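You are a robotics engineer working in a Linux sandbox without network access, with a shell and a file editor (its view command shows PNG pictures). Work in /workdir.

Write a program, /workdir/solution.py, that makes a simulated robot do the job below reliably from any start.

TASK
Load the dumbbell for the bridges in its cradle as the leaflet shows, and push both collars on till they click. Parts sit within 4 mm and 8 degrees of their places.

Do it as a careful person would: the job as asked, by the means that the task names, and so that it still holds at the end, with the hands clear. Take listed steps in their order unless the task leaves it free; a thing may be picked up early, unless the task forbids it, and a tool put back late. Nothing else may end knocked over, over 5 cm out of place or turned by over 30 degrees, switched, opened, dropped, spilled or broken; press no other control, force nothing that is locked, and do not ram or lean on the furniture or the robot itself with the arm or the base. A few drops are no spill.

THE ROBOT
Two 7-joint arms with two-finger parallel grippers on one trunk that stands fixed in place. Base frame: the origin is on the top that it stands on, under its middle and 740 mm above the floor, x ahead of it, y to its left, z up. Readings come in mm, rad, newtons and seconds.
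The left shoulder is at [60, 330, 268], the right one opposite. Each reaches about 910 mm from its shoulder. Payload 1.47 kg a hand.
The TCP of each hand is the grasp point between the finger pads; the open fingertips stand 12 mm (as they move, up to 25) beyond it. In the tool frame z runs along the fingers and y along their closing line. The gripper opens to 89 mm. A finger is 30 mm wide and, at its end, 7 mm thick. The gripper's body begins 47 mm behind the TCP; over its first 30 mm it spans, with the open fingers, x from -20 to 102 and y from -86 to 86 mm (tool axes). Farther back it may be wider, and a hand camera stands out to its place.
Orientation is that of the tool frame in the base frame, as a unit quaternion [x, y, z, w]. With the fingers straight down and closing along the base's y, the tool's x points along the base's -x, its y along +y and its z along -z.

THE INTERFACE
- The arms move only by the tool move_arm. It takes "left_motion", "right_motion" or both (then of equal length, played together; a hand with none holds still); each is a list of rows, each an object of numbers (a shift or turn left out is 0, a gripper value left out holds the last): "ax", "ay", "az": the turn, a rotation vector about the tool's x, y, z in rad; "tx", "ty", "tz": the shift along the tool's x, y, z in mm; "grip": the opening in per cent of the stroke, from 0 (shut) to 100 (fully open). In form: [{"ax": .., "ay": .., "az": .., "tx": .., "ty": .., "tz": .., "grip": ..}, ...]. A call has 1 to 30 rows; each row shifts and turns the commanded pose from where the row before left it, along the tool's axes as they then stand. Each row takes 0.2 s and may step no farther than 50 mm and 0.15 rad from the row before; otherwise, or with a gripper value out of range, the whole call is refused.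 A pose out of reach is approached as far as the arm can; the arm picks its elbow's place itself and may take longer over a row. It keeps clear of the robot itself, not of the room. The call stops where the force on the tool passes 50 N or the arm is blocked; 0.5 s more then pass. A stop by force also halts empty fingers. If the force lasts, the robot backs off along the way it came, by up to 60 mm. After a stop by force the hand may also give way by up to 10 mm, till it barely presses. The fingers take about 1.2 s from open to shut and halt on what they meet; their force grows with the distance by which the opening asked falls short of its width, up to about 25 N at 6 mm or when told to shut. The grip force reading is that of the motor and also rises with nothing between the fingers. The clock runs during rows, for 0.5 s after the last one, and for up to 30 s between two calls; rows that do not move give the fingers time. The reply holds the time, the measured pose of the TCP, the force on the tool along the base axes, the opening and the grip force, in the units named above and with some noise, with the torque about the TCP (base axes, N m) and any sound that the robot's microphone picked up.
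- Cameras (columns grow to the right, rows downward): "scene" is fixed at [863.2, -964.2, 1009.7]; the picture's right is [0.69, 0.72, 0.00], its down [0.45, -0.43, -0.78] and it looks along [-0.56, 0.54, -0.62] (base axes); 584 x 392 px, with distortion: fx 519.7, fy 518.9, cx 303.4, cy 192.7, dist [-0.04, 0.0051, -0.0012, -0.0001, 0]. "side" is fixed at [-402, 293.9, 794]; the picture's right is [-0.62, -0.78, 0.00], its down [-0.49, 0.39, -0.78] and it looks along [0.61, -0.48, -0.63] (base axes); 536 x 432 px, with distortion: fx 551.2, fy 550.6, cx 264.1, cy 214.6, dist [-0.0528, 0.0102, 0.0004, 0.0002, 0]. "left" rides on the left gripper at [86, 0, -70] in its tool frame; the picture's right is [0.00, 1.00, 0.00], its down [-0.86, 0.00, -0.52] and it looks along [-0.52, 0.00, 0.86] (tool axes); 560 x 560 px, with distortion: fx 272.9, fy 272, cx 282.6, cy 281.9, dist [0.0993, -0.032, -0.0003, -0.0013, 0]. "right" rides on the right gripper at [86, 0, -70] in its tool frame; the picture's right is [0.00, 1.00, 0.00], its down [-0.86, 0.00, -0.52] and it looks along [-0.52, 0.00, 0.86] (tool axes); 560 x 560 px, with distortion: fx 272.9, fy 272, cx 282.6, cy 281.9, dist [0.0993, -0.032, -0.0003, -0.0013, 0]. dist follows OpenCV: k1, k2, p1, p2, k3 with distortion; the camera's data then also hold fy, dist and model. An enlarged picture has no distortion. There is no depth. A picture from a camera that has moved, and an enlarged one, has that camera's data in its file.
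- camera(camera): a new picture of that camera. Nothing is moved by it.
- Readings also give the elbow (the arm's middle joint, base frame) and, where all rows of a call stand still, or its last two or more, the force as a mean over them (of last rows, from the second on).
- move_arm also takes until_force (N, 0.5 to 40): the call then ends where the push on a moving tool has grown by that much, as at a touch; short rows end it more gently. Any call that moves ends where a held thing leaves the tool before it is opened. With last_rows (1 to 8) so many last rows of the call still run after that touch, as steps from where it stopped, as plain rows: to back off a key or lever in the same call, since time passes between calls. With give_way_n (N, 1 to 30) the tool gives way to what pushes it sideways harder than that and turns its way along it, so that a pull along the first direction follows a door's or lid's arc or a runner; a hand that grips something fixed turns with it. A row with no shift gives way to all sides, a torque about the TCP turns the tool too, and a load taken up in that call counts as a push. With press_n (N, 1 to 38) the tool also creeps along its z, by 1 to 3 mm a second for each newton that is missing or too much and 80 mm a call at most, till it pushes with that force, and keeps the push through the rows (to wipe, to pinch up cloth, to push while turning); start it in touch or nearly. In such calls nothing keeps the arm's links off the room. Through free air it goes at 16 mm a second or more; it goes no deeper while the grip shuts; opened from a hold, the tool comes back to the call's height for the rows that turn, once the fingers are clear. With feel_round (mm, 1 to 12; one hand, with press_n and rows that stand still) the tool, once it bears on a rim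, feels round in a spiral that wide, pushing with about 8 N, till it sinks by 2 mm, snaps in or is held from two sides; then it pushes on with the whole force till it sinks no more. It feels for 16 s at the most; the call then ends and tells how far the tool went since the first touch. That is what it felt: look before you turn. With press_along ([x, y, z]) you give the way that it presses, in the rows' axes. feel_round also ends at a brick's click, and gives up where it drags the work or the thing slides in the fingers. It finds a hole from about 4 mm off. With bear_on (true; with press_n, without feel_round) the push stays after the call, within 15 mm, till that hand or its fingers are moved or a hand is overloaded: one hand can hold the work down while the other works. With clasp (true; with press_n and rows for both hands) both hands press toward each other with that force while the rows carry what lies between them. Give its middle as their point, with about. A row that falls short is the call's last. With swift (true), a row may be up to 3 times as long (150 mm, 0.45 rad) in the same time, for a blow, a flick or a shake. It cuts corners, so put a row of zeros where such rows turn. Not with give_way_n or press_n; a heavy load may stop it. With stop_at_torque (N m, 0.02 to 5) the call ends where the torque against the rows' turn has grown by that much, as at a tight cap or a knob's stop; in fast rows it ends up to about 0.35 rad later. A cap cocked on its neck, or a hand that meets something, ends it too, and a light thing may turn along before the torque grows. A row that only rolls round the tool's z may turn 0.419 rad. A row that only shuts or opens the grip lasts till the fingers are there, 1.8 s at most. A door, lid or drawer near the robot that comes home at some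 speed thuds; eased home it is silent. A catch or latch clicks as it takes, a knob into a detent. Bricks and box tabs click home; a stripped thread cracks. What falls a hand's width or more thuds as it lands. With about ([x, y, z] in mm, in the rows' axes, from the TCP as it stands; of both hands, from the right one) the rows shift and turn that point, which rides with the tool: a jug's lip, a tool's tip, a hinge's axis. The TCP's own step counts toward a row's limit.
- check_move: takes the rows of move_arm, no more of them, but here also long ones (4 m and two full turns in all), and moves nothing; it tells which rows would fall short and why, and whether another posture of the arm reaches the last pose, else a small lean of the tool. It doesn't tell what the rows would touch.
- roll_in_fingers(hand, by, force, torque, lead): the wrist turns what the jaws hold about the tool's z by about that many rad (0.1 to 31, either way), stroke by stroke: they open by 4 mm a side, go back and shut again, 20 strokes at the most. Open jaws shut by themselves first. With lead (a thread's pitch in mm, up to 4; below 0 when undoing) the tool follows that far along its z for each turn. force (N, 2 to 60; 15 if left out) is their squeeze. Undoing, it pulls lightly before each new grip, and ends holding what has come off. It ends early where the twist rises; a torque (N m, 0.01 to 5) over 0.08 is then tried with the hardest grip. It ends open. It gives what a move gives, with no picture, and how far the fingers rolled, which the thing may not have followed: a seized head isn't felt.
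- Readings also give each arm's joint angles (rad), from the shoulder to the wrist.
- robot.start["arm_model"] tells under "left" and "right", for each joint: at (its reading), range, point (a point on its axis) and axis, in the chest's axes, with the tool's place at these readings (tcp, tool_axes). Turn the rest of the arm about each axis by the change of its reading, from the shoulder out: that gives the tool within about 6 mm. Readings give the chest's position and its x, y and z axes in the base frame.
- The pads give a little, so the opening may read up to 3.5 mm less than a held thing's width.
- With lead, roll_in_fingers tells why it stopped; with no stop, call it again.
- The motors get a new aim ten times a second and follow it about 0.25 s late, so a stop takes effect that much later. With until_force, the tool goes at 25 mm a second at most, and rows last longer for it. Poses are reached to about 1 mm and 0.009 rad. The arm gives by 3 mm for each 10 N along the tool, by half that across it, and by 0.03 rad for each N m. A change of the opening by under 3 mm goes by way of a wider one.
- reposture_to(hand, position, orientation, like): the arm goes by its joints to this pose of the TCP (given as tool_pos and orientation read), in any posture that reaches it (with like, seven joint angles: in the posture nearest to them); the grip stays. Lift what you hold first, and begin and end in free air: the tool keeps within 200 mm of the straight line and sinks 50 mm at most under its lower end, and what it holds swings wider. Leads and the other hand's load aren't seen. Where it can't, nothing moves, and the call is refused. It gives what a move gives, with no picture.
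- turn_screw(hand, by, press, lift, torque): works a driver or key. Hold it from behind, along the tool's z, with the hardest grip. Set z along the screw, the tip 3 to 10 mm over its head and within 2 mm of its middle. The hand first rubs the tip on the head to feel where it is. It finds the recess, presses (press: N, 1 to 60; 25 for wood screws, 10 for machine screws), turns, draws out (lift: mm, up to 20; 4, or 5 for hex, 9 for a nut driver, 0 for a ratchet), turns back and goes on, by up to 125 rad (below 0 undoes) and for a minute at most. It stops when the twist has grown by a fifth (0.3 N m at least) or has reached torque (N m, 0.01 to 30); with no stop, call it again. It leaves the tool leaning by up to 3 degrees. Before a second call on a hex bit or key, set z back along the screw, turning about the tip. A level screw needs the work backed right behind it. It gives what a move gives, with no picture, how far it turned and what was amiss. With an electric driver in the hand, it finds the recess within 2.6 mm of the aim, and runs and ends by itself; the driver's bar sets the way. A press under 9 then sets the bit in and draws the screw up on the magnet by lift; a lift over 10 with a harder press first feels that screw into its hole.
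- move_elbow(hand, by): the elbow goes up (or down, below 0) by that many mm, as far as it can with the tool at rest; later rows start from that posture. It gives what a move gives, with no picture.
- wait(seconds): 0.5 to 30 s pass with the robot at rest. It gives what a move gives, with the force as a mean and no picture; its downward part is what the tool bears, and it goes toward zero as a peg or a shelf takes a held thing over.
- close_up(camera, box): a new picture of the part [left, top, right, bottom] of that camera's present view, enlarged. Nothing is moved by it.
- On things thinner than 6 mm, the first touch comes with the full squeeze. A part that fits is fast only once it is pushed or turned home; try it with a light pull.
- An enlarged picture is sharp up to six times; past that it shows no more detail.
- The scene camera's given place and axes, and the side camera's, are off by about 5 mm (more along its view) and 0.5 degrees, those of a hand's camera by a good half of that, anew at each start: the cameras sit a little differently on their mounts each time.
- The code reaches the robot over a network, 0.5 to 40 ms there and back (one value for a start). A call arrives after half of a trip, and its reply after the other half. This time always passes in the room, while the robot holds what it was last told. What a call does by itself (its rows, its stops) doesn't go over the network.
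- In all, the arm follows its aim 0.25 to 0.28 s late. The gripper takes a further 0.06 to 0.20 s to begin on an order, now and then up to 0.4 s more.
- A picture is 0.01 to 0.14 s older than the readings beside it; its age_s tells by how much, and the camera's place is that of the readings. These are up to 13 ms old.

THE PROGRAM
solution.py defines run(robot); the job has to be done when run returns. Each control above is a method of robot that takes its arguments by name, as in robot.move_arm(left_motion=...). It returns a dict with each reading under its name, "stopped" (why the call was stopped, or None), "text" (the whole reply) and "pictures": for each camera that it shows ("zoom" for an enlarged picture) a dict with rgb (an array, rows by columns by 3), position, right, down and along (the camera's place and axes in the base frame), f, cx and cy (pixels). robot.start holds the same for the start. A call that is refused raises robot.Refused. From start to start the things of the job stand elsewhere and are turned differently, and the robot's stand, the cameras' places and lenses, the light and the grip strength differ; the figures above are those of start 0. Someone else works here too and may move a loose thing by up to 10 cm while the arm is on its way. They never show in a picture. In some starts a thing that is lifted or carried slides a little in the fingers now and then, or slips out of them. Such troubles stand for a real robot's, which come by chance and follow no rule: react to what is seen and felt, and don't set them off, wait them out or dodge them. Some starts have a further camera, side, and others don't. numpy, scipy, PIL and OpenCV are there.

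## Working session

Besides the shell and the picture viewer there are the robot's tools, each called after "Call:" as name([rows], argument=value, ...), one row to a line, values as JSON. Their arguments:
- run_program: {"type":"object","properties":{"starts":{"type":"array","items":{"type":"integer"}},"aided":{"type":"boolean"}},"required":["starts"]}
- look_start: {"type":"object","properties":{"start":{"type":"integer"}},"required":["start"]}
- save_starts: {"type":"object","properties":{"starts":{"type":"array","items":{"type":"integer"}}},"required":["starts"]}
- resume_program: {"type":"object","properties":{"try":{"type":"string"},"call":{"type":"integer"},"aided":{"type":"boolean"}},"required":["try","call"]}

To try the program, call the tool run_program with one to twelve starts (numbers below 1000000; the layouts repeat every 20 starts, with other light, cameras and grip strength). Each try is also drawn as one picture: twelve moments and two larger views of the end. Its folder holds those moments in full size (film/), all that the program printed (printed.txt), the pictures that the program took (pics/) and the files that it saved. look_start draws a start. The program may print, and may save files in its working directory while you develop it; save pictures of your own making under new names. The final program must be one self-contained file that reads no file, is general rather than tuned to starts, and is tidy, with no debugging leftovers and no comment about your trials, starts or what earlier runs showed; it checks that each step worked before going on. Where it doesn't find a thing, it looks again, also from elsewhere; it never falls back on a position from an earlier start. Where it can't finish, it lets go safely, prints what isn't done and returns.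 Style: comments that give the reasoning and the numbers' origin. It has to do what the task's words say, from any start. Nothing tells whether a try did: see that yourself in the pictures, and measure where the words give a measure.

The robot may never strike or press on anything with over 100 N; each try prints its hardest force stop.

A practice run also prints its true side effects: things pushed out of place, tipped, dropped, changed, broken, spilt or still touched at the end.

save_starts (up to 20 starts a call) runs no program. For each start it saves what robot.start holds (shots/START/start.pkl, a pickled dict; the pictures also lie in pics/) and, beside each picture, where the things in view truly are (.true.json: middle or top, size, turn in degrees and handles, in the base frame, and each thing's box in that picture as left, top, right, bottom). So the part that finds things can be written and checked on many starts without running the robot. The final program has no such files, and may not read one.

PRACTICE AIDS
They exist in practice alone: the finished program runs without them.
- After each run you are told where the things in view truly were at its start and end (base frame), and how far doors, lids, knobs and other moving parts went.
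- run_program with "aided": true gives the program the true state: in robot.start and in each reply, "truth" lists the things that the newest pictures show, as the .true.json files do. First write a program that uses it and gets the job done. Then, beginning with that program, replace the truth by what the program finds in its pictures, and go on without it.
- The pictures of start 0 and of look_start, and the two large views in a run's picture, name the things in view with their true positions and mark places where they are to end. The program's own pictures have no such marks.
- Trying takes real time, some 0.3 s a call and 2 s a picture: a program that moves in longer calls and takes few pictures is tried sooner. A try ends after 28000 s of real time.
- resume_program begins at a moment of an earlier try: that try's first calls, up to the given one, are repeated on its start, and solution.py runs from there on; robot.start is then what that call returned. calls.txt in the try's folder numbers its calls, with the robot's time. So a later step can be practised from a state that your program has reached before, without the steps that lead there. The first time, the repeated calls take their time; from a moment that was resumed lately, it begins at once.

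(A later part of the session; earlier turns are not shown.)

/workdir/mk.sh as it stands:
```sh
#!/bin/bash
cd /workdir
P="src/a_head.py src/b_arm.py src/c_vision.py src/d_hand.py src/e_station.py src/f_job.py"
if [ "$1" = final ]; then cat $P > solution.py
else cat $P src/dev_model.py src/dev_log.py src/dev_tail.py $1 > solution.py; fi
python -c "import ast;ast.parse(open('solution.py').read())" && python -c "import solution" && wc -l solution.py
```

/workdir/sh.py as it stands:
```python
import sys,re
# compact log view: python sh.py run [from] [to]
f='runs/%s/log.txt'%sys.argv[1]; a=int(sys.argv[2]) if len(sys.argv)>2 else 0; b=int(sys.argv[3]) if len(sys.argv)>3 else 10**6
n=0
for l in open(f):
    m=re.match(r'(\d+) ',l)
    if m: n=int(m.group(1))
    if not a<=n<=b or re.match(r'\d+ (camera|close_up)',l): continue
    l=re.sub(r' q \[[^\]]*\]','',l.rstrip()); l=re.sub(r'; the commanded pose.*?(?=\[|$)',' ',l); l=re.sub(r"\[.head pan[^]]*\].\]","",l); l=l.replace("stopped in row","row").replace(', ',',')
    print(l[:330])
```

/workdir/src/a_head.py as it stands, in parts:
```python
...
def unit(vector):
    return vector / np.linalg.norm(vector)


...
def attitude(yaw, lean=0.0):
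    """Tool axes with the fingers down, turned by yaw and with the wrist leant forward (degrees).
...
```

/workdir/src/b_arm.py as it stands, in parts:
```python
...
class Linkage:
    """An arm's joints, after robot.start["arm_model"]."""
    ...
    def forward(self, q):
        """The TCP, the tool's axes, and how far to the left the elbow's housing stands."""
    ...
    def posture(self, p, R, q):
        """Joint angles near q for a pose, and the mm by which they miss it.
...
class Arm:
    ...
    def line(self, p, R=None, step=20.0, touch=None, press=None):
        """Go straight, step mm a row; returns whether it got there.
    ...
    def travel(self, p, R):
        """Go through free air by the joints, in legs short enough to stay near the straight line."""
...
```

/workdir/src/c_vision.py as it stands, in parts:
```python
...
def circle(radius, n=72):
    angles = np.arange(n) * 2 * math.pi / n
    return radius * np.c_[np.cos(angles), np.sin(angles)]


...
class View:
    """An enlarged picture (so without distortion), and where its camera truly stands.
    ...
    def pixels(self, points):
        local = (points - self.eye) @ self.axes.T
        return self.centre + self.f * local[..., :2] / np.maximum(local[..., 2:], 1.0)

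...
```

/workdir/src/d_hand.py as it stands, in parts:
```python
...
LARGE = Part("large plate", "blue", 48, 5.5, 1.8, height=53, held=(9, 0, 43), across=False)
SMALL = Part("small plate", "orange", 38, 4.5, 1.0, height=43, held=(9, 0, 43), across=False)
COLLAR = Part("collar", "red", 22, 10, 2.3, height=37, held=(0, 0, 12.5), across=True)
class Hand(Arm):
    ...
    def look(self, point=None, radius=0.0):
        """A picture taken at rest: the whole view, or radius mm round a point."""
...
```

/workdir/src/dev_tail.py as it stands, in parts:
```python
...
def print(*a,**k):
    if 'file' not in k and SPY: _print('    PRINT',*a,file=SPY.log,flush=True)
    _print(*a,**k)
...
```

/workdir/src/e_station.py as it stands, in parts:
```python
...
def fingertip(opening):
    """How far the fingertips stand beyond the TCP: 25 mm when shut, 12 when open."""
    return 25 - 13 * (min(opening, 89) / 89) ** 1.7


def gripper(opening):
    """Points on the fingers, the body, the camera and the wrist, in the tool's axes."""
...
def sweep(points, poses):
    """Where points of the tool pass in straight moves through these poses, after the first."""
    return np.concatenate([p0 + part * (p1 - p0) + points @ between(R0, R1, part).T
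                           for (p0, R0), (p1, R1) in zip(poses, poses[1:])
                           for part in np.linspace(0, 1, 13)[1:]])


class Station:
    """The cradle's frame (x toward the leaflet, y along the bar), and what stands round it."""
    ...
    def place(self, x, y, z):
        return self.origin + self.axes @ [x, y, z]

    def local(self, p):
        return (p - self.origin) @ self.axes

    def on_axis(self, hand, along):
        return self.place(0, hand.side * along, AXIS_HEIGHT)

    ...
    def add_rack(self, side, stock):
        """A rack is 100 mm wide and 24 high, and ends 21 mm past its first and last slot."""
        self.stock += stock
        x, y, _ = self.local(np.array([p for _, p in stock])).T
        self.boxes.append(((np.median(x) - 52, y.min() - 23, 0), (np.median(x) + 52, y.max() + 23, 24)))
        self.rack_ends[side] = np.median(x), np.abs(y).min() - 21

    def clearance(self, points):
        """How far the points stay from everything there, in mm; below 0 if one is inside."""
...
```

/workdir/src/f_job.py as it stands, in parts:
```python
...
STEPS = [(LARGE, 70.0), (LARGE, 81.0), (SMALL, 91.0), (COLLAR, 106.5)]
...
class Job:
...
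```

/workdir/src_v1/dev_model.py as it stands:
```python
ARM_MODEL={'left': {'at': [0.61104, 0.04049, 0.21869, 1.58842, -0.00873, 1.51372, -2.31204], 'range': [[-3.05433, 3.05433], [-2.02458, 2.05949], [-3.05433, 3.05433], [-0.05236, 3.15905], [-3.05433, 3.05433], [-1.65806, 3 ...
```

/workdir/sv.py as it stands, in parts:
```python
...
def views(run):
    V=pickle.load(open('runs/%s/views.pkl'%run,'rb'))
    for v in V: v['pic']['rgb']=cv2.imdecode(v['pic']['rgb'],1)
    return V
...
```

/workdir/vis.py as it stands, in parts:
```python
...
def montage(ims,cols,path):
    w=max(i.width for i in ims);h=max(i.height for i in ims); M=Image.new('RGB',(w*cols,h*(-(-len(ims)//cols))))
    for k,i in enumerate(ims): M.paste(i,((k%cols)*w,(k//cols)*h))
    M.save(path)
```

View /workdir/tmp/a.png

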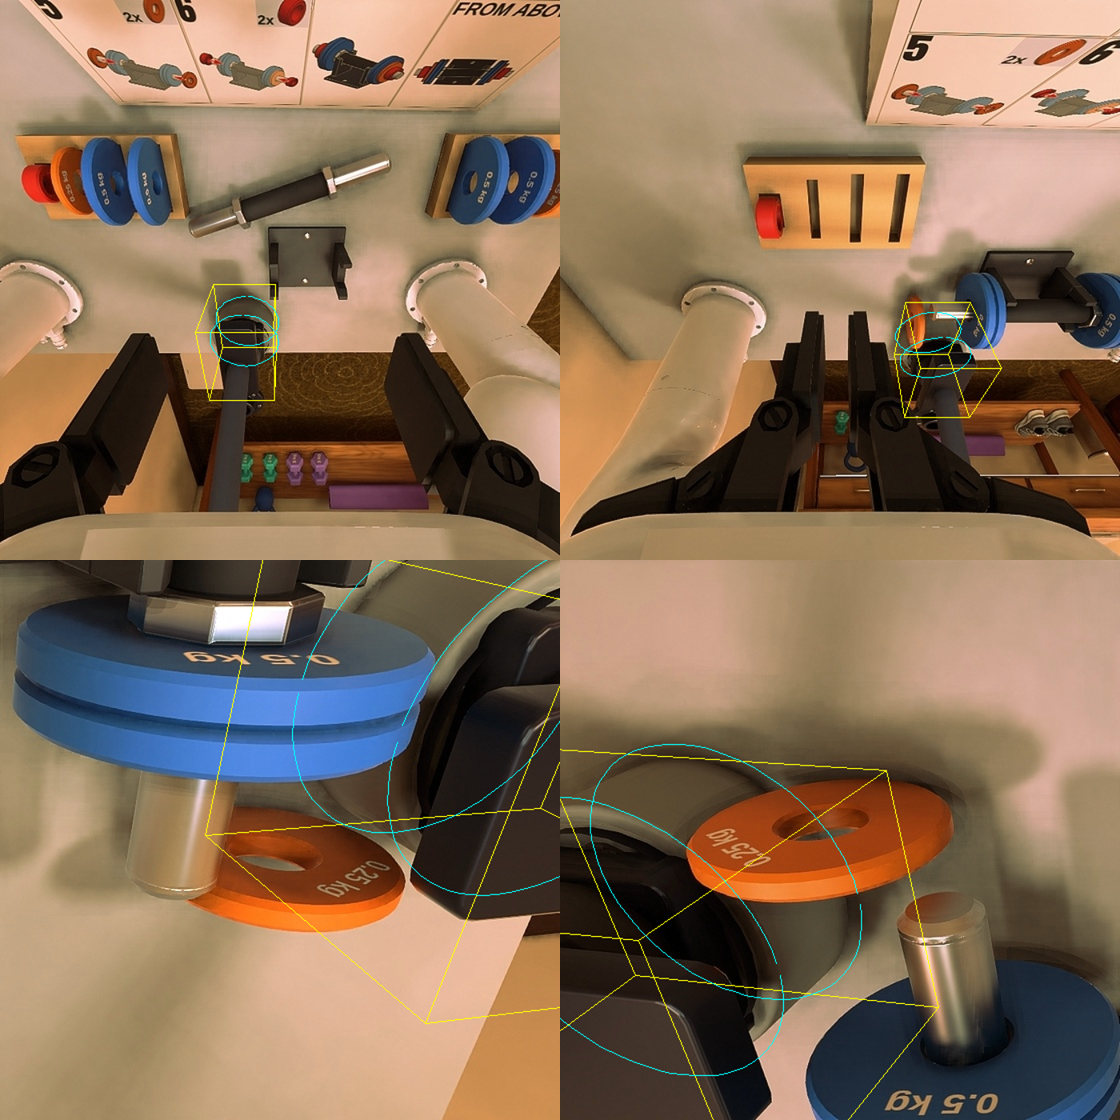

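```bash
cd /workdir; for r in 301 304 305 308; do echo == $r; awk '/^[0-9]+ /{n=$1} /DROP|PRINT|FIT locate/{print n, $0}' runs/035_start$r/log.txt | cut -c1-200; done
```

```text
== 301
156 DROP right 11.0 at [ 214. -196.  127.] [('large', 286, -195, 48, 180, 90)]
156     PRINT the right large plate at 81 mm: it slipped out of the fingers
170     FIT locate v26 [ 286.33 -195.78   47.41] moved [-0.52 -0.81  0.41] axis [0. 1. 0.] share 0.94 [('large', [286.0, -195.0, 48.0], 180.0, 90)]
183     PRINT the right large plate at 81 mm: it slipped out of the fingers
197     FIT locate v32 [ 287.78 -196.35   46.99] moved [-0.78 -1.1  -0.01] axis [ 0.  1. -0.] share 0.93 [('large', [287.0, -196.0, 47.0], 180.0, 90)]
242 DROP left 11.0 at [219.  95. 126.] [('large', 283, 97, 47, 179, 90)]
242     PRINT the left large plate at 81 mm: it slipped out of the fingers
257     FIT locate v41 [283.33  96.49  46.01] moved [ 0.1  -0.34 -0.99] axis [ 0.02  1.   -0.  ] share 0.92 [('large', [283.0, 97.0, 47.0], 179.0, 90)]
388 DROP right 44 at [ 245. -327.   77.] [('lock', 240, -326, 46, 0, 90)]
453     PRINT The dumbbell is loaded, and both collars clicked.
453     PRINT calls 453 maxW 380
== 304
124 DROP right 11.0 at [ 172. -144.  116.] [('large', 286, -144, 47, -180, 90)]
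124     PRINT the right large plate at 70 mm: it slipped out of the fingers
139     FIT locate v23 [ 285.72 -145.12   46.39] moved [-0.33 -0.24 -0.61] axis [-0.01  1.   -0.  ] share 0.94 [('large', [286.0, -144.0, 47.0], -180.0, 90)]
156 DROP right 11.0 at [ 227. -146.  130.] [('large', 231, -148, 48, 179, 90)]
156     PRINT the right large plate at 70 mm: it slipped out of the fingers
170     FIT locate v29 [ 231.36 -148.26   47.43] moved [1.36 1.32 0.43] axis [ 0.01  1.   -0.  ] share 0.96 [('large', [231.0, -148.0, 48.0], 179.0, 90)]
255 DROP left 11.0 at [180. 144. 118.] [('large', 289, 143, 48, 180, 90)]
255     PRINT the left large plate at 81 mm: it slipped out of the fingers
271     FIT locate v41 [288.14 143.42  47.55] moved [ 0.59 -0.6   0.55] axis [-0.01  1.    0.  ] share 0.89 [('large', [289.0, 143.0, 48.0], 180.0, 90)]
324 DROP left 9.0 at [244. 231. 138.] [('small', 238, 237, 42, -45, 78)]
324     PRINT the left small plate at 91 mm: it slipped out of the fingers
338     FIT locate v50 [237.57 236.87  41.43] moved [-1.05  0.   -2.57] axis [ 0.01 -0.98  0.21] share 0.74 [('small', [238.0, 237.0, 42.0], -45.0, 78)]
539     PRINT The dumbbell is loaded, and both collars clicked.
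539     PRINT calls 539 maxW 403
== 305
119 DROP right 11.0 at [ 206. -194.  124.] [('large', 224, -144, 6, -116, 0)]
119     PRINT the right large plate at 70 mm: it slipped out of the fingers
133     FIT locate v23 [ 223.73 -143.35    5.81] moved [0.38 1.08 0.81] axis [-0.03  0.01  1.  ] share 0.83 [('large', [224.0, -144.0, 6.0], -116.0, 0)]
139     PRINT the right large plate at 70 mm: the fingers met something on their way in
156     FIT locate v27 [253.18 -69.41   6.08] moved [-1.31  1.55 -1.92] axis [-0.04  0.01  1.  ] share 0.88 [('large', [254.0, -70.0, 6.0], -122.0, 0)]
185     PRINT the right large plate at 70 mm: the large plate had to be stood up
200     FIT locate v31 [ 241.94 -211.06   46.12] moved [-0.73  0.44  2.12] axis [-0.    1.    0.09] share 0.86 [('large', [242.0, -212.0, 47.0], 155.0, 95)]
391 DROP right 44 at [ 246. -339.   82.] [('lock', 241, -341, 47, 0, 90)]
391     PRINT the right collar at 106 mm: it slipped out of the fingers
405     FIT locate v53 [ 238.94 -340.93   46.33] moved [ 0.03  0.93 -0.67] axis [-0.    1.   -0.01] share 0.99 [('lock', [239.0, -342.0, 47.0], 180.0, 90)]
483     PRINT The dumbbell is loaded, and both collars clicked.
483     PRINT calls 483 maxW 367
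== 308
86 DROP left 11.0 at [243. 156. 133.] [('large', 260, 104, 6, 109, 180)]
86     PRINT the left large plate at 70 mm: it slipped out of the fingers
101     FIT locate v19 [260.36 104.25   6.11] moved [0.79 1.47 1.11] axis [-0.04 -0.    1.  ] share 0.89 [('large', [260.0, 104.0, 6.0], 109.0, 180)]
128     PRINT the left large plate at 70 mm: the large plate had to be stood up
144     FIT locate v23 [241.55 110.94   6.29] moved [-1.39 -0.98 -1.71] axis [-0.04 -0.01  1.  ] share 0.90 [('large', [241.0, 111.0, 6.0], 106.0, 180)]
173     PRINT the left large plate at 70 mm: the large plate had to be stood up
189     FIT locate v27 [253.72 117.05   6.41] moved [0.29 0.89 1.41] axis [-0.04 -0.    1.  ] share 0.86 [('large', [253.0, 117.0, 6.0], 107.0, 180)]
220     PRINT the left large plate at 70 mm: the large plate had to be stood up
236     FIT locate v31 [247.12 161.99  46.44] moved [ 1.   -0.1   2.44] axis [ 0.    1.   -0.09] share 0.84 [('large', [246.0, 162.0, 47.0], -155.0, 85)]
285 DROP right 11.0 at [ 249. -185.  132.] []
285     PRINT the right large plate at 70 mm: it slipped out of the fingers
299     FIT locate v41 [ 245.84 -186.61   52.75] moved [-0.6   1.16 -3.25] axis [-0.01  1.   -0.  ] share 0.67 [('large', [246.0, -186.0, 53.0], 0.0, 90)]
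418 DROP left 9.0 at [248. 237. 124.] [('small', 257, 244, 50, -135, 67)]
418     PRINT the left small plate at 91 mm: it slipped out of the fingers
432     FIT locate v56 [257.35 244.1   49.35] moved [-0.59  1.21 -0.65] axis [-0.01 -0.92  0.4 ] share 0.85 [('small', [257.0, 244.0, 50.0], -135.0, 67)]
440     PRINT the left small plate at 91 mm: it slipped out of the fingers
454     FIT locate v61 [238.95 237.24  41.53] moved [1.41 1.8  0.53] axis [ 0.   -0.98  0.21] share 0.69 [('small', [238.0, 237.0, 42.0], -54.0, 78)]
576     PRINT the left collar at 106 mm: the way was blocked
602     FIT locate v76 [244.02 323.94  37.1 ] moved [-0.83 -0.25 -0.9 ] axis [-0.01  1.   -0.02] share 0.84 [('lock', [243.0, 324.0, 37.0], 180.0, 90)]
616 DROP left 44 at [245. 313.  77.] [('lock', 252, 371, 22, 176, 90)]
616     PRINT the left collar at 106 mm: it slipped out of the fingers
630     FIT locate v82 [252.23 371.92  21.48] moved [ 0.31  1.21 -1.52] axis [ 0.07  1.   -0.  ] share 0.89 [('lock', [252.0, 371.0, 22.0], 176.0, 90)]
641     PRINT the left collar at 106 mm: it slid down to the fingertips
659     FIT locate v88 [248.7  372.16  20.96] moved [-0.5   1.33 -2.04] axis [0.07 1.   0.01] share 0.96 [('lock', [248.0, 372.0, 21.0], 176.0, 90)]
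712     PRINT The dumbbell is loaded, and both collars clicked.
712     PRINT calls 712 maxW 501
```

```bash
cd /workdir; python sh.py 035_start301 171 184; echo; python sh.py 035_start305 133 140; echo; python sh.py 035_start308 564 590; echo; python sh.py 035_start308 630 642
```

```text
171 264s move r [274.8,-145.4,199.8] F [-0.4,0.4,1.4] M [0.0,0.02,-0.02] w 30.1 W346
172 266s repo r [295.6,-196.0,165.5] F [0.3,0.4,0.0] M [0.0,0.0,-0.05] w 30.1 W346
173 268s wait r [295.5,-196.0,165.4] F [-0.7,0.6,-0.6] M [-0.01,-0.01,0.01] w 30.1 W346
    FIT confirm v27 [ 285.89 -195.57   46.4 ] moved [-0.45  0.21 -1.01] axis [0. 1. 0.] share 0.98 [('large',[286.0,-195.0,48.0],180.0,90)]
175 269s move r [289.4,-195.2,129.3] F [0.4,0.2,-0.6] M [0.03,0.02,-0.01] w 30.1 W346
176 270s move r [290.1,-195.7,129.2] F [-1.0,0.0,0.4] M [-0.01,-0.01,-0.02] w 30.1 W346
177 272s move r [283.9,-195.3,90.0] F [-0.4,0.0,0.5] M [0.03,-0.01,0.0] w 30.1 W346
      changed [('large',286,-196,48,-180,90)]
178 273s move r [284.6,-195.7,90.0] F [-0.5,0.3,1.4] M [-0.05,-0.06,0.02] w 10.9 W346
      changed [('large',284,-196,88,-180,90)]
179 276s move r [283.2,-196.0,130.4] F [-0.2,-0.3,-4.4] M [0.01,0.01,-0.02] w 10.9 W346
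      changed [('large',285,-195,89,-180,90)]
180 277s wait r [283.5,-195.5,130.6] F [-0.2,0.6,-4.8] M [0.01,0.02,0.04] w 10.9 W346
    FIT part_in_hand v28 [ 285.09 -195.44   87.98] moved [ 0.39 -0.13  0.99] axis [ 0. -1. -0.] share 0.89 [('large',[285.0,-195.0,89.0],-180.0,90)]
    FIT part_in_hand v28 [ 285.06 -195.45   87.97] moved [ 9.12 -0.19 17.8 ] axis [ 0. -1. -0.] share 0.88 [('large',[285.0,-195.0,89.0],-180.0,90)]
      changed [('large',240,-196,87,180,90)]
182 280s move r [240.8,-196.1,129.5] F [-0.3,-0.1,-4.8] M [0.01,-0.03,-0.03] w 10.9 W346
      changed [('large',287,-196,47,180,90),('leaflet',416,-61,133,-91,0)]
183 282s move r [206.6,-195.3,122.2] F [0.0,-0.2,-0.8] M [0.0,0.0,0.02] w 0.1 W346 row 9 (right hand): the held thing left the tool 
    PRINT the right large plate at 81 mm: it slipped out of the fingers
184 283s move r [206.5,-195.3,122.0] F [-0.4,0.3,0.1] M [0.01,0.03,0.0] w 9.9 W346

    FIT locate v23 [ 223.73 -143.35    5.81] moved [0.38 1.08 0.81] axis [-0.03  0.01  1.  ] share 0.83 [('large',[224.0,-144.0,6.0],-116.0,0)]
134 208s move r [241.6,-118.1,199.7] F [1.1,0.2,0.0] M [0.03,0.02,-0.01] w 7.5 W347
135 211s repo r [207.1,-124.2,146.5] F [0.2,0.6,0.1] M [0.02,0.02,0.01] w 7.5 W347
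136 213s repo r [173.0,-130.1,92.5] F [0.5,-0.3,0.6] M [0.01,0.03,0.0] w 7.5 W347
      changed [('large',247,-87,6,-120,0)]
137 214s move r [194.5,-136.5,66.1] F [-0.3,0.3,-0.4] M [-0.01,-0.01,-0.05] w 7.5 W347
      changed [('large',254,-70,6,-122,0)]
138 215s move r [194.5,-135.5,66.1] F [0.6,0.6,-0.3] M [-0.01,0.02,0.01] w 7.5 W347
      changed [('dumbbell',125,-52,61,180,90)]
139 217s move r [206.2,-137.6,52.1] F [-0.1,0.7,0.3] M [-0.01,-0.01,-0.02] w 7.5 W347 row 5 (right hand): UNTIL 
    PRINT the right large plate at 70 mm: the fingers met something on their way in
140 218s move r [205.8,-138.5,52.1] F [-0.6,0.5,0.3] M [0.02,0.02,0.0] w 17.7 W347
      changed [('dumbbell',125,-52,62,180,90)]

564 901s repo l [255.1,326.2,124.1] F [0.3,1.0,-0.2] M [0.02,-0.04,0.0] w 56.1 W336
565 902s wait l [255.2,326.1,124.1] F [0.0,-0.3,0.0] M [0.01,0.03,0.02] w 56.1 W336
    FIT confirm v71 [243.6  324.75  36.92] moved [-2.32 -1.51 -0.08] axis [0.01 1.   0.  ] share 0.82 [('lock',[243.0,324.0,37.0],-180.0,90)]
567 903s move l [249.2,323.5,87.9] F [-1.0,0.9,-0.4] M [-0.01,0.05,0.01] w 56.1 W343
568 904s move l [248.9,324.5,89.6] F [0.9,0.0,0.9] M [0.01,-0.01,-0.01] w 56.1 W343
569 906s move l [244.1,324.9,50.2] F [-0.2,-0.1,0.7] M [0.0,-0.07,0.02] w 56.1 W354
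      changed [('lock',244,324,37,180,90)]
570 908s move l [245.4,324.5,51.6] F [0.8,0.1,3.1] M [-0.02,-0.07,-0.03] w 42.6 W354
      changed [('lock',243,325,63,180,90)]
571 910s move l [244.2,325.5,78.2] F [-1.0,0.7,0.5] M [-0.02,0.0,-0.01] w 42.6 W345
      changed [('lock',242,325,63,180,90)]
572 912s wait l [244.1,325.5,78.2] F [-0.5,0.1,-0.4] M [-0.01,0.02,0.03] w 42.6 W345
    FIT part_in_hand v72 [242.23 326.99  64.97] moved [-0.29  1.22  1.47] axis [-0.01 -1.    0.  ] share 0.73 [('lock',[242.0,325.0,63.0],180.0,90)]
    FIT part_in_hand v72 [242.24 327.03  65.01] moved [0.17 3.25 5.49] axis [-0.01 -1.    0.  ] share 0.68 [('lock',[242.0,325.0,63.0],180.0,90)]
      changed [('lock',241,175,63,-4,90)]
574 919s move l [244.0,175.2,77.8] F [0.2,-0.5,0.4] M [-0.01,0.0,-0.03] w 42.6 W355
      changed [('lock',240,150,64,-4,90)]
575 920s move l [244.2,150.3,77.9] F [0.3,0.2,-0.1] M [-0.03,0.01,-0.02] w 42.6 W352
      changed [('dumbbell',125,1,62,-179,90),('small',124,93,61,1,90),('large',126,-69,61,-179,90),('large',126,-80,60,-179,90),('small',126,-91,61,-179,90),('lock',158,150,62,-2,90),('lock',126,-107,62,-179,90)]
576 925s move l [163.4,150.9,75.5] F [1.3,4.9,-1.1] M [0.06,0.03,-0.14] w 42.6 W362 row 19 (left hand): UNTIL 
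    PRINT the left collar at 106 mm: the way was blocked
      changed [('large',125,83,60,-179,90),('small',125,93,61,1,90),('large',126,-70,61,-179,90),('large',126,-81,60,-179,90),('small',126,-91,60,-179,90),('lock',241,148,63,-2,90)]
577 929s move l [245.4,148.9,76.7] F [-0.5,0.0,0.0] M [0.01,-0.03,-0.02] w 42.6 W353
      changed [('lock',240,149,63,-2,90)]
578 929s move l [243.8,150.0,77.7] F [-0.7,0.5,-1.1] M [-0.02,-0.01,-0.02] w 42.6 W354
      changed [('lock',243,296,63,-176,90)]
579 936s move l [244.8,296.7,77.4] F [-0.6,-0.2,0.2] M [0.01,-0.04,0.0] w 42.6 W358
      changed [('lock',243,325,64,-179,90)]
580 938s move l [245.0,325.3,78.8] F [0.2,0.0,-0.4] M [0.01,0.03,-0.01] w 42.6 W350
      changed [('lock',243,326,64,-179,90)]
581 938s move l [244.7,326.7,78.4] F [0.7,0.0,-0.3] M [0.02,0.03,0.04] w 42.6 W349
      changed [('lock',243,325,63,-179,90)]
582 939s move l [245.0,325.5,77.0] F [-0.1,0.6,-0.4] M [-0.01,0.01,0.0] w 42.6 W350
      changed [('lock',243,325,64,-179,90)]
583 940s move l [244.8,325.6,78.3] F [-0.4,-0.1,-0.7] M [-0.04,0.0,-0.03] w 42.6 W350
      changed [('lock',243,324,37,-179,90)]
584 942s move l [244.6,324.2,51.5] F [3.5,0.0,2.2] M [-0.01,0.01,0.01] w 42.6 W358
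585 942s move l [244.6,324.3,51.5] F [2.5,-2.3,4.5] M [-0.07,-0.09,0.0] w 42.6 W358
586 943s move l [244.6,324.4,51.5] F [-0.8,-3.3,8.1] M [-0.07,-0.11,-0.02] w 42.6 W358
587 944s move l [244.6,324.4,51.4] F [-1.4,-3.5,12.0] M [-0.04,-0.09,-0.03] w 42.6 W358
588 946s move l [244.6,324.3,51.4] F [0.6,-0.9,-0.1] M [0.0,0.02,0.0] w 52.9 W358
589 947s move l [252.6,326.0,137.1] F [-0.2,0.3,-0.2] M [0.0,0.03,0.02] w 52.9 W339
590 949s repo l [275.8,287.7,199.9] F [0.4,1.3,0.2] M [0.0,0.0,-0.04] w 52.9 W340

    FIT locate v82 [252.23 371.92  21.48] moved [ 0.31  1.21 -1.52] axis [ 0.07  1.   -0.  ] share 0.89 [('lock',[252.0,371.0,22.0],176.0,90)]
631 1011s move l [258.1,406.0,199.7] F [-0.1,-0.3,-0.9] M [0.02,0.03,0.02] w 56.5 W331
632 1012s repo l [261.5,372.0,108.5] F [-0.4,0.5,0.1] M [0.03,-0.06,-0.01] w 56.5 W338
633 1013s wait l [261.6,371.9,108.7] F [-0.4,0.2,1.0] M [-0.03,0.0,0.0] w 56.5 W338
    FIT confirm v83 [252.38 373.27  24.47] moved [0.14 1.34 2.99] axis [ 0.08  1.   -0.  ] share 1.00 [('lock',[252.0,371.0,22.0],176.0,90)]
635 1014s move l [258.3,373.0,76.0] F [-0.2,0.3,0.1] M [-0.02,0.03,0.03] w 56.5 W347
636 1015s move l [258.0,372.9,77.1] F [0.4,0.4,-0.4] M [0.0,0.0,-0.01] w 56.5 W347
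637 1017s move l [253.4,372.4,38.4] F [0.1,-0.3,0.0] M [-0.01,-0.02,-0.02] w 56.5 W364
638 1019s move l [253.3,372.4,38.4] F [0.1,0.7,0.9] M [-0.01,0.0,0.02] w 42.6 W364
      changed [('lock',251,372,61,176,90)]
639 1022s move l [252.9,373.7,76.9] F [0.0,-0.1,-0.2] M [-0.03,-0.01,-0.01] w 42.6 W344
640 1023s wait l [253.0,373.7,76.8] F [0.0,0.7,0.3] M [-0.01,-0.01,-0.01] w 42.6 W344
    FIT part_in_hand v84 [251.15 373.51  60.83] moved [-0.43 -1.09 -2.1 ] axis [-0.06 -1.    0.  ] share 0.67 [('lock',[251.0,372.0,61.0],176.0,90)]
    FIT part_in_hand v84 [251.16 373.55  60.86] moved [0.47 2.91 3.89] axis [-0.06 -1.    0.  ] share 0.62 [('lock',[251.0,372.0,61.0],176.0,90)]
    PRINT the left collar at 106 mm: it slid down to the fingertips
      changed [('lock',251,371,61,176,90)]
642 1024s move l [253.0,372.6,77.9] F [0.5,-0.4,-0.2] M [0.03,0.01,-0.01] w 42.6 W344
      changed [('lock',251,372,60,176,90)]
```

```bash
cd /workdir; python sh.py 035_start308 101 129 | cut -c1-210; echo;  python sh.py 035_start308 432 441 | cut -c1-210
```

```text
    FIT locate v19 [260.36 104.25   6.11] moved [0.79 1.47 1.11] axis [-0.04 -0.    1.  ] share 0.89 [('large',[260.0,104.0,6.0],109.0,180)]
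102 157s move l [274.5,150.1,200.5] F [-0.6,0.8,0.6] M [0.0,-0.01,-0.02] w 8.1 W345
103 159s repo l [252.1,134.4,164.8] F [0.3,-0.7,-0.9] M [0.06,0.01,0.01] w 8.1 W343
104 reposture_to REFUSED it found no way there; nothing moved
105 162s move l [230.7,118.9,129.5] F [0.2,-0.1,-0.3] M [-0.01,0.01,0.0] w 8.1 W446
106 164s repo l [207.2,104.6,92.9] F [-0.6,0.5,-0.2] M [0.0,0.0,-0.01] w 8.1 W426
107 165s move l [230.7,103.3,66.0] F [-0.2,-0.1,-0.4] M [0.02,0.02,0.0] w 8.1 W382
108 166s move l [230.7,104.5,66.6] F [-0.6,-0.2,-0.4] M [-0.03,-0.03,0.0] w 8.1 W385
      changed [('leaflet',671,0,133,90,0)]
109 168s move l [255.0,104.8,36.7] F [1.2,-0.1,-0.9] M [-0.01,0.01,0.01] w 8.1 W344
110 170s move l [254.9,104.8,31.1] F [0.6,-0.1,0.5] M [0.01,0.0,-0.02] w 8.1 W337 row 4 (left hand): UNTIL 
      changed [('large',252,103,6,109,180)]
111 171s move l [245.2,103.2,30.7] F [3.0,0.7,4.4] M [-0.02,-0.16,-0.05] w 7.1 W333
      changed [('large',250,100,6,110,180)]
112 172s move l [243.8,98.0,29.9] F [1.4,1.7,4.1] M [0.02,-0.04,-0.02] w 7.6 W328
113 174s move l [242.8,97.1,160.6] F [0.2,0.5,-0.2] M [0.0,0.03,0.02] w 7.9 W485
114 175s move l [242.7,97.0,160.3] F [0.6,-0.6,-0.2] M [-0.02,0.0,-0.02] w 29.9 W485
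      changed [('leaflet',671,0,133,90,0)]
115 178s repo l [245.6,59.7,147.8] F [0.0,0.7,0.2] M [-0.03,0.0,0.04] w 29.9 W368
116 180s repo l [248.2,22.4,134.8] F [-0.1,-0.8,0.0] M [-0.01,0.01,-0.01] w 29.9 W373
117 181s move l [248.2,21.6,65.3] F [-0.6,0.1,1.4] M [0.0,0.0,-0.03] w 29.9 W336
118 184s move l [248.2,22.6,24.9] F [-1.1,0.0,0.2] M [-0.01,0.01,0.01] w 29.9 W315 row 7 (left hand): UNTIL 
      changed [('large',249,117,6,112,180)]
119 187s move l [249.0,57.3,26.2] F [-0.7,-1.9,0.6] M [0.0,0.01,0.04] w 29.9 W335 row 15 (left hand): UNTIL 
120 188s move l [249.2,57.4,26.3] F [-3.0,-10.0,-1.8] M [-0.23,0.01,0.2] w 30.1 W335
      changed [('large',249,117,13,112,171)]
121 190s move l [249.2,57.6,41.3] F [-2.2,-10.4,-1.6] M [-0.28,0.04,0.2] w 30.1 W344
      changed [('large',249,119,20,112,160)]
122 191s move l [248.5,60.7,57.6] F [0.1,-8.6,0.1] M [-0.25,-0.01,0.05] w 30.1 W356
      changed [('large',249,121,27,114,151)]
123 192s move l [249.3,66.2,71.4] F [-1.1,-7.7,2.0] M [-0.18,0.07,0.13] w 30.1 W368
      changed [('large',249,127,35,116,136)]
124 194s move l [249.0,79.9,90.6] F [0.3,-5.5,2.6] M [-0.09,-0.02,0.02] w 30.1 W389
      changed [('large',250,136,42,125,122)]
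125 196s move l [250.3,96.9,104.8] F [-0.1,-4.2,2.9] M [-0.04,0.06,0.07] w 30.2 W408
      changed [('large',250,146,47,141,108)]
126 198s move l [250.1,117.9,114.3] F [-0.5,-2.1,5.1] M [0.0,0.05,0.06] w 30.3 W428
      changed [('large',250,158,48,176,92)]
127 199s move l [249.6,142.5,117.5] F [-0.3,0.5,7.1] M [0.12,0.03,0.04] w 30.3 W445
      changed [('large',241,111,6,106,180)]
128 201s move l [249.3,123.6,124.2] F [-0.2,1.0,0.1] M [0.01,-0.02,0.02] w 30.0 W436
    PRINT the left large plate at 70 mm: the large plate had to be stood up
129 202s move l [249.3,123.6,124.1] F [1.0,0.2,-0.4] M [-0.03,0.01,0.01] w 40.0 W436

    FIT locate v56 [257.35 244.1   49.35] moved [-0.59  1.21 -0.65] axis [-0.01 -0.92  0.4 ] share 0.85 [('small',[257.0,244.0,50.0],-135.0,67)]
433 688s move l [249.2,280.6,200.1] F [0.5,0.2,-0.5] M [-0.01,-0.01,0.06] w 30.1 W337
434 690s repo l [273.6,291.0,157.6] F [-0.6,-0.2,-0.4] M [0.01,0.02,-0.01] w 30.1 W344
435 692s wait l [273.5,290.9,157.5] F [0.0,0.6,-0.2] M [0.04,0.01,-0.02] w 30.1 W344
    FIT confirm v57 [257.71 243.94  49.78] moved [ 0.36 -0.17  0.43] axis [-0.   -0.92  0.4 ] share 0.97 [('small',[257.0,244.0,50.0],-135.0,67)]
437 693s move l [266.7,277.1,126.0] F [-0.4,0.0,0.1] M [0.0,-0.02,0.0] w 30.1 W351
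438 695s move l [258.9,260.9,90.2] F [-0.3,-0.8,-0.2] M [-0.02,-0.04,0.0] w 30.1 W362
439 696s move l [258.8,261.0,90.2] F [-0.4,0.2,-0.2] M [0.09,0.06,0.22] w 9.5 W361
      changed [('small',238,237,42,-54,78)]
440 699s move l [258.1,261.5,120.4] F [-0.6,-0.2,-0.7] M [0.03,0.03,0.0] w 0.0 W353 row 7 (left hand): the held thing left the tool 
    PRINT the left small plate at 91 mm: it slipped out of the fingers
441 700s move l [258.1,261.5,120.4] F [-0.7,0.2,0.0] M [-0.03,0.02,0.01] w 10.0 W353
```

```bash
cd /workdir; grep -E "calibrate|dumbbell" runs/035_start308/log.txt | grep -oE "FIT calibrate.{0,60}|\('dumbbell'[^)]*\)" | uniq | tail -12; grep -E "^(136|137|139) " runs/035_start305/log.txt | cut -c1-220
cat > tmp/b1.py <<'E'

def _run(spy):
    job=Job(spy); h=job.left
    for hand in job.hands: hand.line([*hand.p[:2], max(hand.p[2], 380)])
    job.right.travel([300, -480, 330], attitude(180, 10))
    for at,yaw,lean in (((260,0,250),180,10),((200,130,240),225,0),((200,-130,240),135,0)):
        h.travel(at,attitude(yaw,lean)); h.look(np.array([0,0,100.]),150)
    for cam,box in (('scene',[280,120,400,240]),):
        spy.close_up(camera=cam,box=box); VIEWS.append(dict(pic=spy.pic,mount=np.zeros(6)))
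E
./mk.sh tmp/b1.py
```

```text
('dumbbell', 125, 0, 62, 180, 90)
('dumbbell', 126, 0, 62, 180, 90)
('dumbbell', 126, 0, 61, -180, 90)
('dumbbell', 126, 0, 62, -180, 90)
('dumbbell', 125, -1, 62, -179, 90)
('dumbbell', 125, -2, 62, -180, 90)
('dumbbell', 125, 0, 62, 180, 90)
('dumbbell', 125, 1, 62, 180, 90)
('dumbbell', 124, 2, 62, 180, 90)
('dumbbell', 124, 0, 62, 180, 90)
('dumbbell', 124, 1, 62, 180, 90)
('dumbbell', 125, 1, 62, -179, 90)
136 213s repo r [173.0, -130.1, 92.5] F [0.5, -0.3, 0.6] M [0.01, 0.03, 0.0] w 7.5 q [ 1.56 -0.44  0.06  2.97 -0.77  1.01  2.43] W347  
137 214s move r [194.5, -136.5, 66.1] F [-0.3, 0.3, -0.4] M [-0.01, -0.01, -0.05] w 7.5 q [ 1.46 -0.34  0.02  3.   -0.93  0.89  2.5 ] W347  
139 217s move r [206.2, -137.6, 52.1] F [-0.1, 0.7, 0.3] M [-0.01, -0.01, -0.02] w 7.5 q [ 1.4  -0.26  0.01  2.99 -1.04  0.83  2.56] W347 stopped in row 5 (right hand): UNTIL; the commanded pose now lies on the row's lin
1231 solution.py
```

Call:
run_program(starts=[0], aided=true)

```text
start 0: the program ran to its end; ended at 24 s after 18 calls; force stops 0; side effects: none; picture: runs/036_start0/film.png
truly, at the start (base frame, mm): dumbbell bar middle [228.0, -86.0, 20.0], turned 168.0 degrees; large weight plate middle [248.0, 86.0, 53.0], turned 180.0 degrees; large weight plate middle [248.0, 132.0, 53.0], turned 180.0 degrees; small weight plate middle [247.0, 178.0, 43.0], turned 180.0 degrees; large weight plate middle [247.0, -286.0, 53.0], turned 180.0 degrees; large weight plate middle [247.0, -332.0, 53.0], turned 180.0 degrees; small weight plate middle [243.0, -378.0, 43.0], turned 0.0 degrees; lock collar middle [243.0, 224.0, 37.0], turned 180.0 degrees; lock collar middle [243.0, -424.0, 37.0], turned 0.0 degrees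; leaflet middle [419.0, -132.0, 133.0], turned -89.0 degrees; leaflet middle [671.0, -100.0, 133.0], turned 90.0 degrees
truly, at the end (base frame, mm): dumbbell bar middle [228.0, -86.0, 20.0], turned 168.0 degrees; large weight plate middle [248.0, 86.0, 53.0], turned 180.0 degrees; large weight plate middle [248.0, 132.0, 53.0], turned 180.0 degrees; small weight plate middle [247.0, 178.0, 43.0], turned 180.0 degrees; large weight plate middle [247.0, -286.0, 53.0], turned 180.0 degrees; large weight plate middle [247.0, -332.0, 53.0], turned 180.0 degrees; small weight plate middle [243.0, -378.0, 43.0], turned 0.0 degrees; lock collar middle [243.0, 224.0, 37.0], turned 180.0 degrees; lock collar middle [243.0, -424.0, 37.0], turned 0.0 degrees; leaflet middle [419.0, -132.0, 133.0], turned -89.0 degrees
calls 18 maxW 375
```

```bash
cd /workdir; cat > tmp/mast.py <<'E'
import sys; sys.path.insert(0,"."); from sv import *
V=views('036_start0')
ims=[]
for i,v in enumerate(V):
    w=View(v['pic'],v['mount']); im=Image.fromarray(v['pic']['rgb']).convert('RGB'); d=ImageDraw.Draw(im)
    for z,r in ((0,55),(50,55),(100,45),(150,45)):
        d.line([tuple(p) for p in w.pixels(np.c_[circle(r),np.full(72,z)])],fill=(0,255,255) if z<100 else (255,255,0))
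    print(i,im.size,w.eye)
    ims.append(im.resize((560,560)))
montage(ims,2,'tmp/a.png')
E
python tmp/mast.py
```

```text
0 (560, 560) [356.7  -0.4 304.8]
1 (560, 560) [260.6 191.  310.3]
2 (560, 560) [ 260.6 -190.8  310.1]
3 (584, 391) [ 863.2 -964.2 1009.7]
```

View /workdir/tmp/a.png

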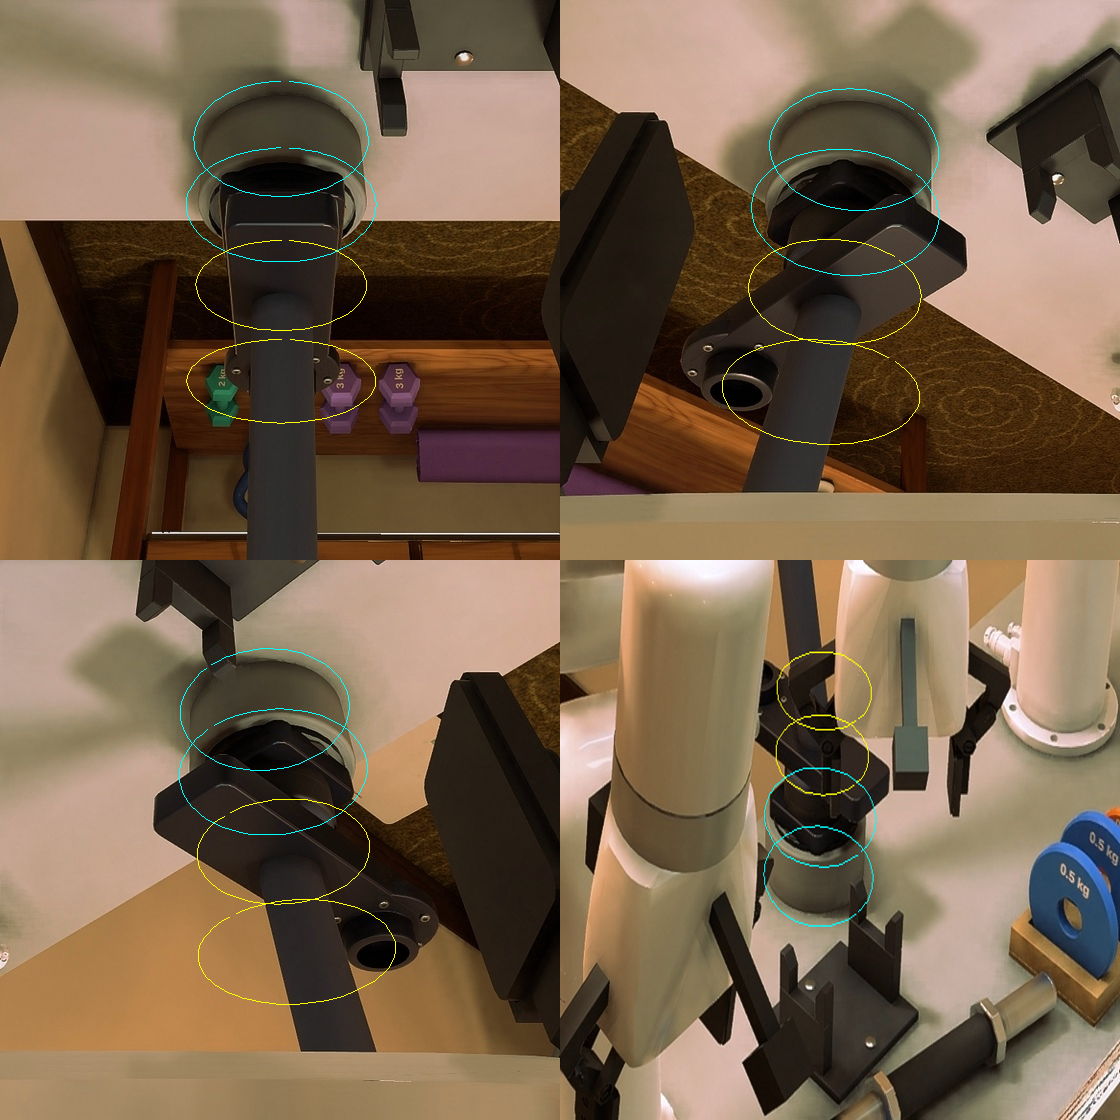

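```bash
cd /workdir; cat > tmp/tri.py <<'E'
import sys; sys.path.insert(0,"."); from sv import *
V=[View(v['pic'],v['mount']) for v in views('036_start0')[:3]]
def tri(obs):
    A=np.zeros((3,3)); b=np.zeros(3)
    for i,px in obs:
        w=V[i]; d=unit(np.r_[(np.array(px)-w.centre)/w.f,1]@w.axes); M=np.eye(3)-np.outer(d,d); A+=M; b+=M@w.eye
    p=np.linalg.solve(A,b); return p.round(),[V[i].pixels(p).round() for i,_ in obs]
print(tri([(0,(228,228)),(1,(350,215)),(2,(158,290))]))
print(tri([(0,(337,228)),(1,(405,270)),(2,(205,225))]))
print(tri([(0,(232,197)),(1,(352,193)),(2,(155,258))]))
E
python tmp/tri.py
cat > tmp/sg.py <<'E'
import sys,pickle; sys.path.insert(0,".")
exec(''.join(open('src/%s.py'%n).read() for n in 'a_head b_arm c_vision d_hand e_station f_job dev_model'.split()))
class H: pass
def mk(y0,side):
    h=H(); h.side=side; h.name='left' if side>0 else 'right'; h.linkage=Linkage(ARM_MODEL[h.name],[0,0,268]); return h
def station(y0,done):
    st=Station(np.array([124.6,y0,0]),np.eye(3),[mk(y0,s).linkage.shoulder for s in (1,-1)])
    for side,(gone,loaded) in zip((1,-1),done):
        h=mk(y0,side)
        items=[(q,st.place(x,side*y,q.height)) for q,x,y in((LARGE,123,186),(LARGE,123,232),(SMALL,121,278),(COLLAR,118.5,324))]
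        st.add_rack(side,items); st.stock=[i for i in st.stock if not any(i is j for j in items[:gone])]
        st.loaded+=[(q,st.on_axis(h,home)) for q,home in STEPS[:loaded]]
    return st
if __name__=='__main__':
  for y0,side,part,p,done in ((-100,-1,LARGE,(84,-244,48),[(1,1),(2,1)]),(-100,1,SMALL,(77,43,38),[(3,2),(2,2)])):
    st=station(y0,done); h=mk(y0,side); p=np.array(p,float)
    st.boxes[4]=(st.local(np.zeros(3))+(-110,-30,80),st.local(np.zeros(3))+(80,30,118))
    res=[]
    for lean in range(10,61,5):
      for ang in range(-10,91,10):   # where on the rim, from the top forward
        for depth in (10,14,20):
            R=attitude(180,lean); opening=part.width+8
            tipc=p+(part.radius-depth)*np.array([math.sin(math.radians(ang)),0,math.cos(math.radians(ang))])
            tcp=tipc-fingertip(part.width)*R[:,2]
            room=st.clearance(sweep(gripper(opening),[(tcp-80*R[:,2],R),(tcp,R),(tcp+60*X,R)]))
            cr=205-np.linalg.norm((tcp-250*R[:,2]-h.linkage.shoulder)[:2])
            res.append((round(room-max(cr-10,0),1),round(room,1),round(cr),lean,ang,depth,tcp.round()))
    res.sort(key=lambda r:-r[0]); print(part.name); [print(r) for r in res[:8]]
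E
python tmp/sg.py
```

```text
(array([ 74.,  23., 113.]), [array([230., 229.]), array([341., 230.]), array([148., 275.])])
(array([ 77., -21., 113.]), [array([329., 225.]), array([411., 271.]), array([212., 228.])])
(array([76., 22., 99.]), [array([232., 200.]), array([345., 203.]), array([148., 246.])])
large plate
(np.float64(0.5), np.float64(0.5), -25, 40, 20, 10, array([ 113., -244.,  103.]))
(np.float64(0.2), np.float64(0.2), -8, 35, 20, 10, array([ 111., -244.,  104.]))
(np.float64(-0.1), np.float64(-0.1), 5, 30, 30, 10, array([ 115., -244.,  102.]))
(np.float64(-0.1), np.float64(-0.1), -36, 45, 10, 10, array([ 108., -244.,  103.]))
(np.float64(-0.1), np.float64(-0.1), -51, 50, 10, 10, array([ 109., -244.,  101.]))
(np.float64(-0.2), np.float64(-0.2), -19, 40, 10, 10, array([ 106., -244.,  104.]))
(np.float64(-0.5), np.float64(-0.5), -42, 45, 20, 10, array([ 114., -244.,  101.]))
(np.float64(-0.5), np.float64(-0.5), -65, 55, 10, 10, array([ 111., -244.,  100.]))
small plate
(np.float64(-5.8), np.float64(-5.8), -91, 10, 20, 10, array([91., 43., 89.]))
(np.float64(-5.8), np.float64(-5.8), -93, 10, 30, 10, array([95., 43., 87.]))
(np.float64(-5.8), np.float64(-5.8), -98, 15, 20, 10, array([93., 43., 88.]))
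(np.float64(-6.0), np.float64(-6.0), -104, 20, 10, 10, array([90., 43., 89.]))
(np.float64(-6.0), np.float64(-6.0), -106, 20, 20, 10, array([95., 43., 88.]))
(np.float64(-6.2), np.float64(-6.2), -113, 25, 10, 10, array([92., 43., 88.]))
(np.float64(-6.5), np.float64(-6.5), -100, 15, 30, 10, array([97., 43., 86.]))
(np.float64(-6.8), np.float64(-6.8), -91, 10, 20, 14, array([90., 43., 85.]))
```

```bash
cd /workdir; cat > tmp/q.py <<'E'
exec(open('tmp/sg.py').read().split("if __name__=='__main__':\n  for")[0])
np.set_printoptions(precision=2,suppress=True,linewidth=200)
h=mk(0,-1); print(h.linkage.low,h.linkage.high)
import time; t=time.time()
p,R,_=h.linkage.forward(np.array([1.4,-0.26,0.01,2.99,-1.04,0.83,2.56])); print(p,R)
print(h.linkage.posture(p,R,np.array([0.5,-0.26,0.01,2.,0,1.2,2.])),time.time()-t)
E
python tmp/q.py; cat runs/033_start*/log.txt | grep -oE " q \[[^]]*\]" | tr -d '[]q' | awk '{if($4>m)m=$4; h[int($4*10)]++} END{print m; for(k=25;k<33;k++) print k/10,h[k]}'; grep -c "short by" runs/033_start*/log.txt | tr '\n' ' '; grep -c "REFUSED" runs/033_start*/log.txt| tr '\n' ' '
```

```text
[-3.05 -2.02 -3.05 -0.05 -3.05 -1.66 -3.05] [3.05 2.06 3.05 3.16 3.05 3.11 3.05]
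[ 205.93 -139.14   51.46] [[ 0.74 -0.26  0.62]
 [-0.2  -0.97 -0.17]
 [ 0.64  0.01 -0.77]]
(array([ 1.42, -0.26, -0.01,  2.99, -1.04,  0.83,  2.56]), np.float64(0.011415153631110852)) 0.2635006904602051
3.15
2.5 380
2.6 503
2.7 516
2.8 641
2.9 525
3 424
3.1 47
3.2 
runs/033_start200/log.txt:0 runs/033_start202/log.txt:0 runs/033_start203/log.txt:0 runs/033_start205/log.txt:0 runs/033_start206/log.txt:0 runs/033_start207/log.txt:0 runs/033_start208/log.txt:0 runs/033_start209/log.txt:0 runs/033_start210/log.txt:0 runs/033_start211/log.txt:0 runs/033_start212/log.txt:0 runs/033_start213/log.txt:0 runs/033_start200/log.txt:0 runs/033_start202/log.txt:0 runs/033_start203/log.txt:0 runs/033_start205/log.txt:0 runs/033_start206/log.txt:0 runs/033_start207/log.txt:0 runs/033_start208/log.txt:0 runs/033_start209/log.txt:0 runs/033_start210/log.txt:0 runs/033_start211/log.txt:0 runs/033_start212/log.txt:0 runs/033_start213/log.txt:0 
```

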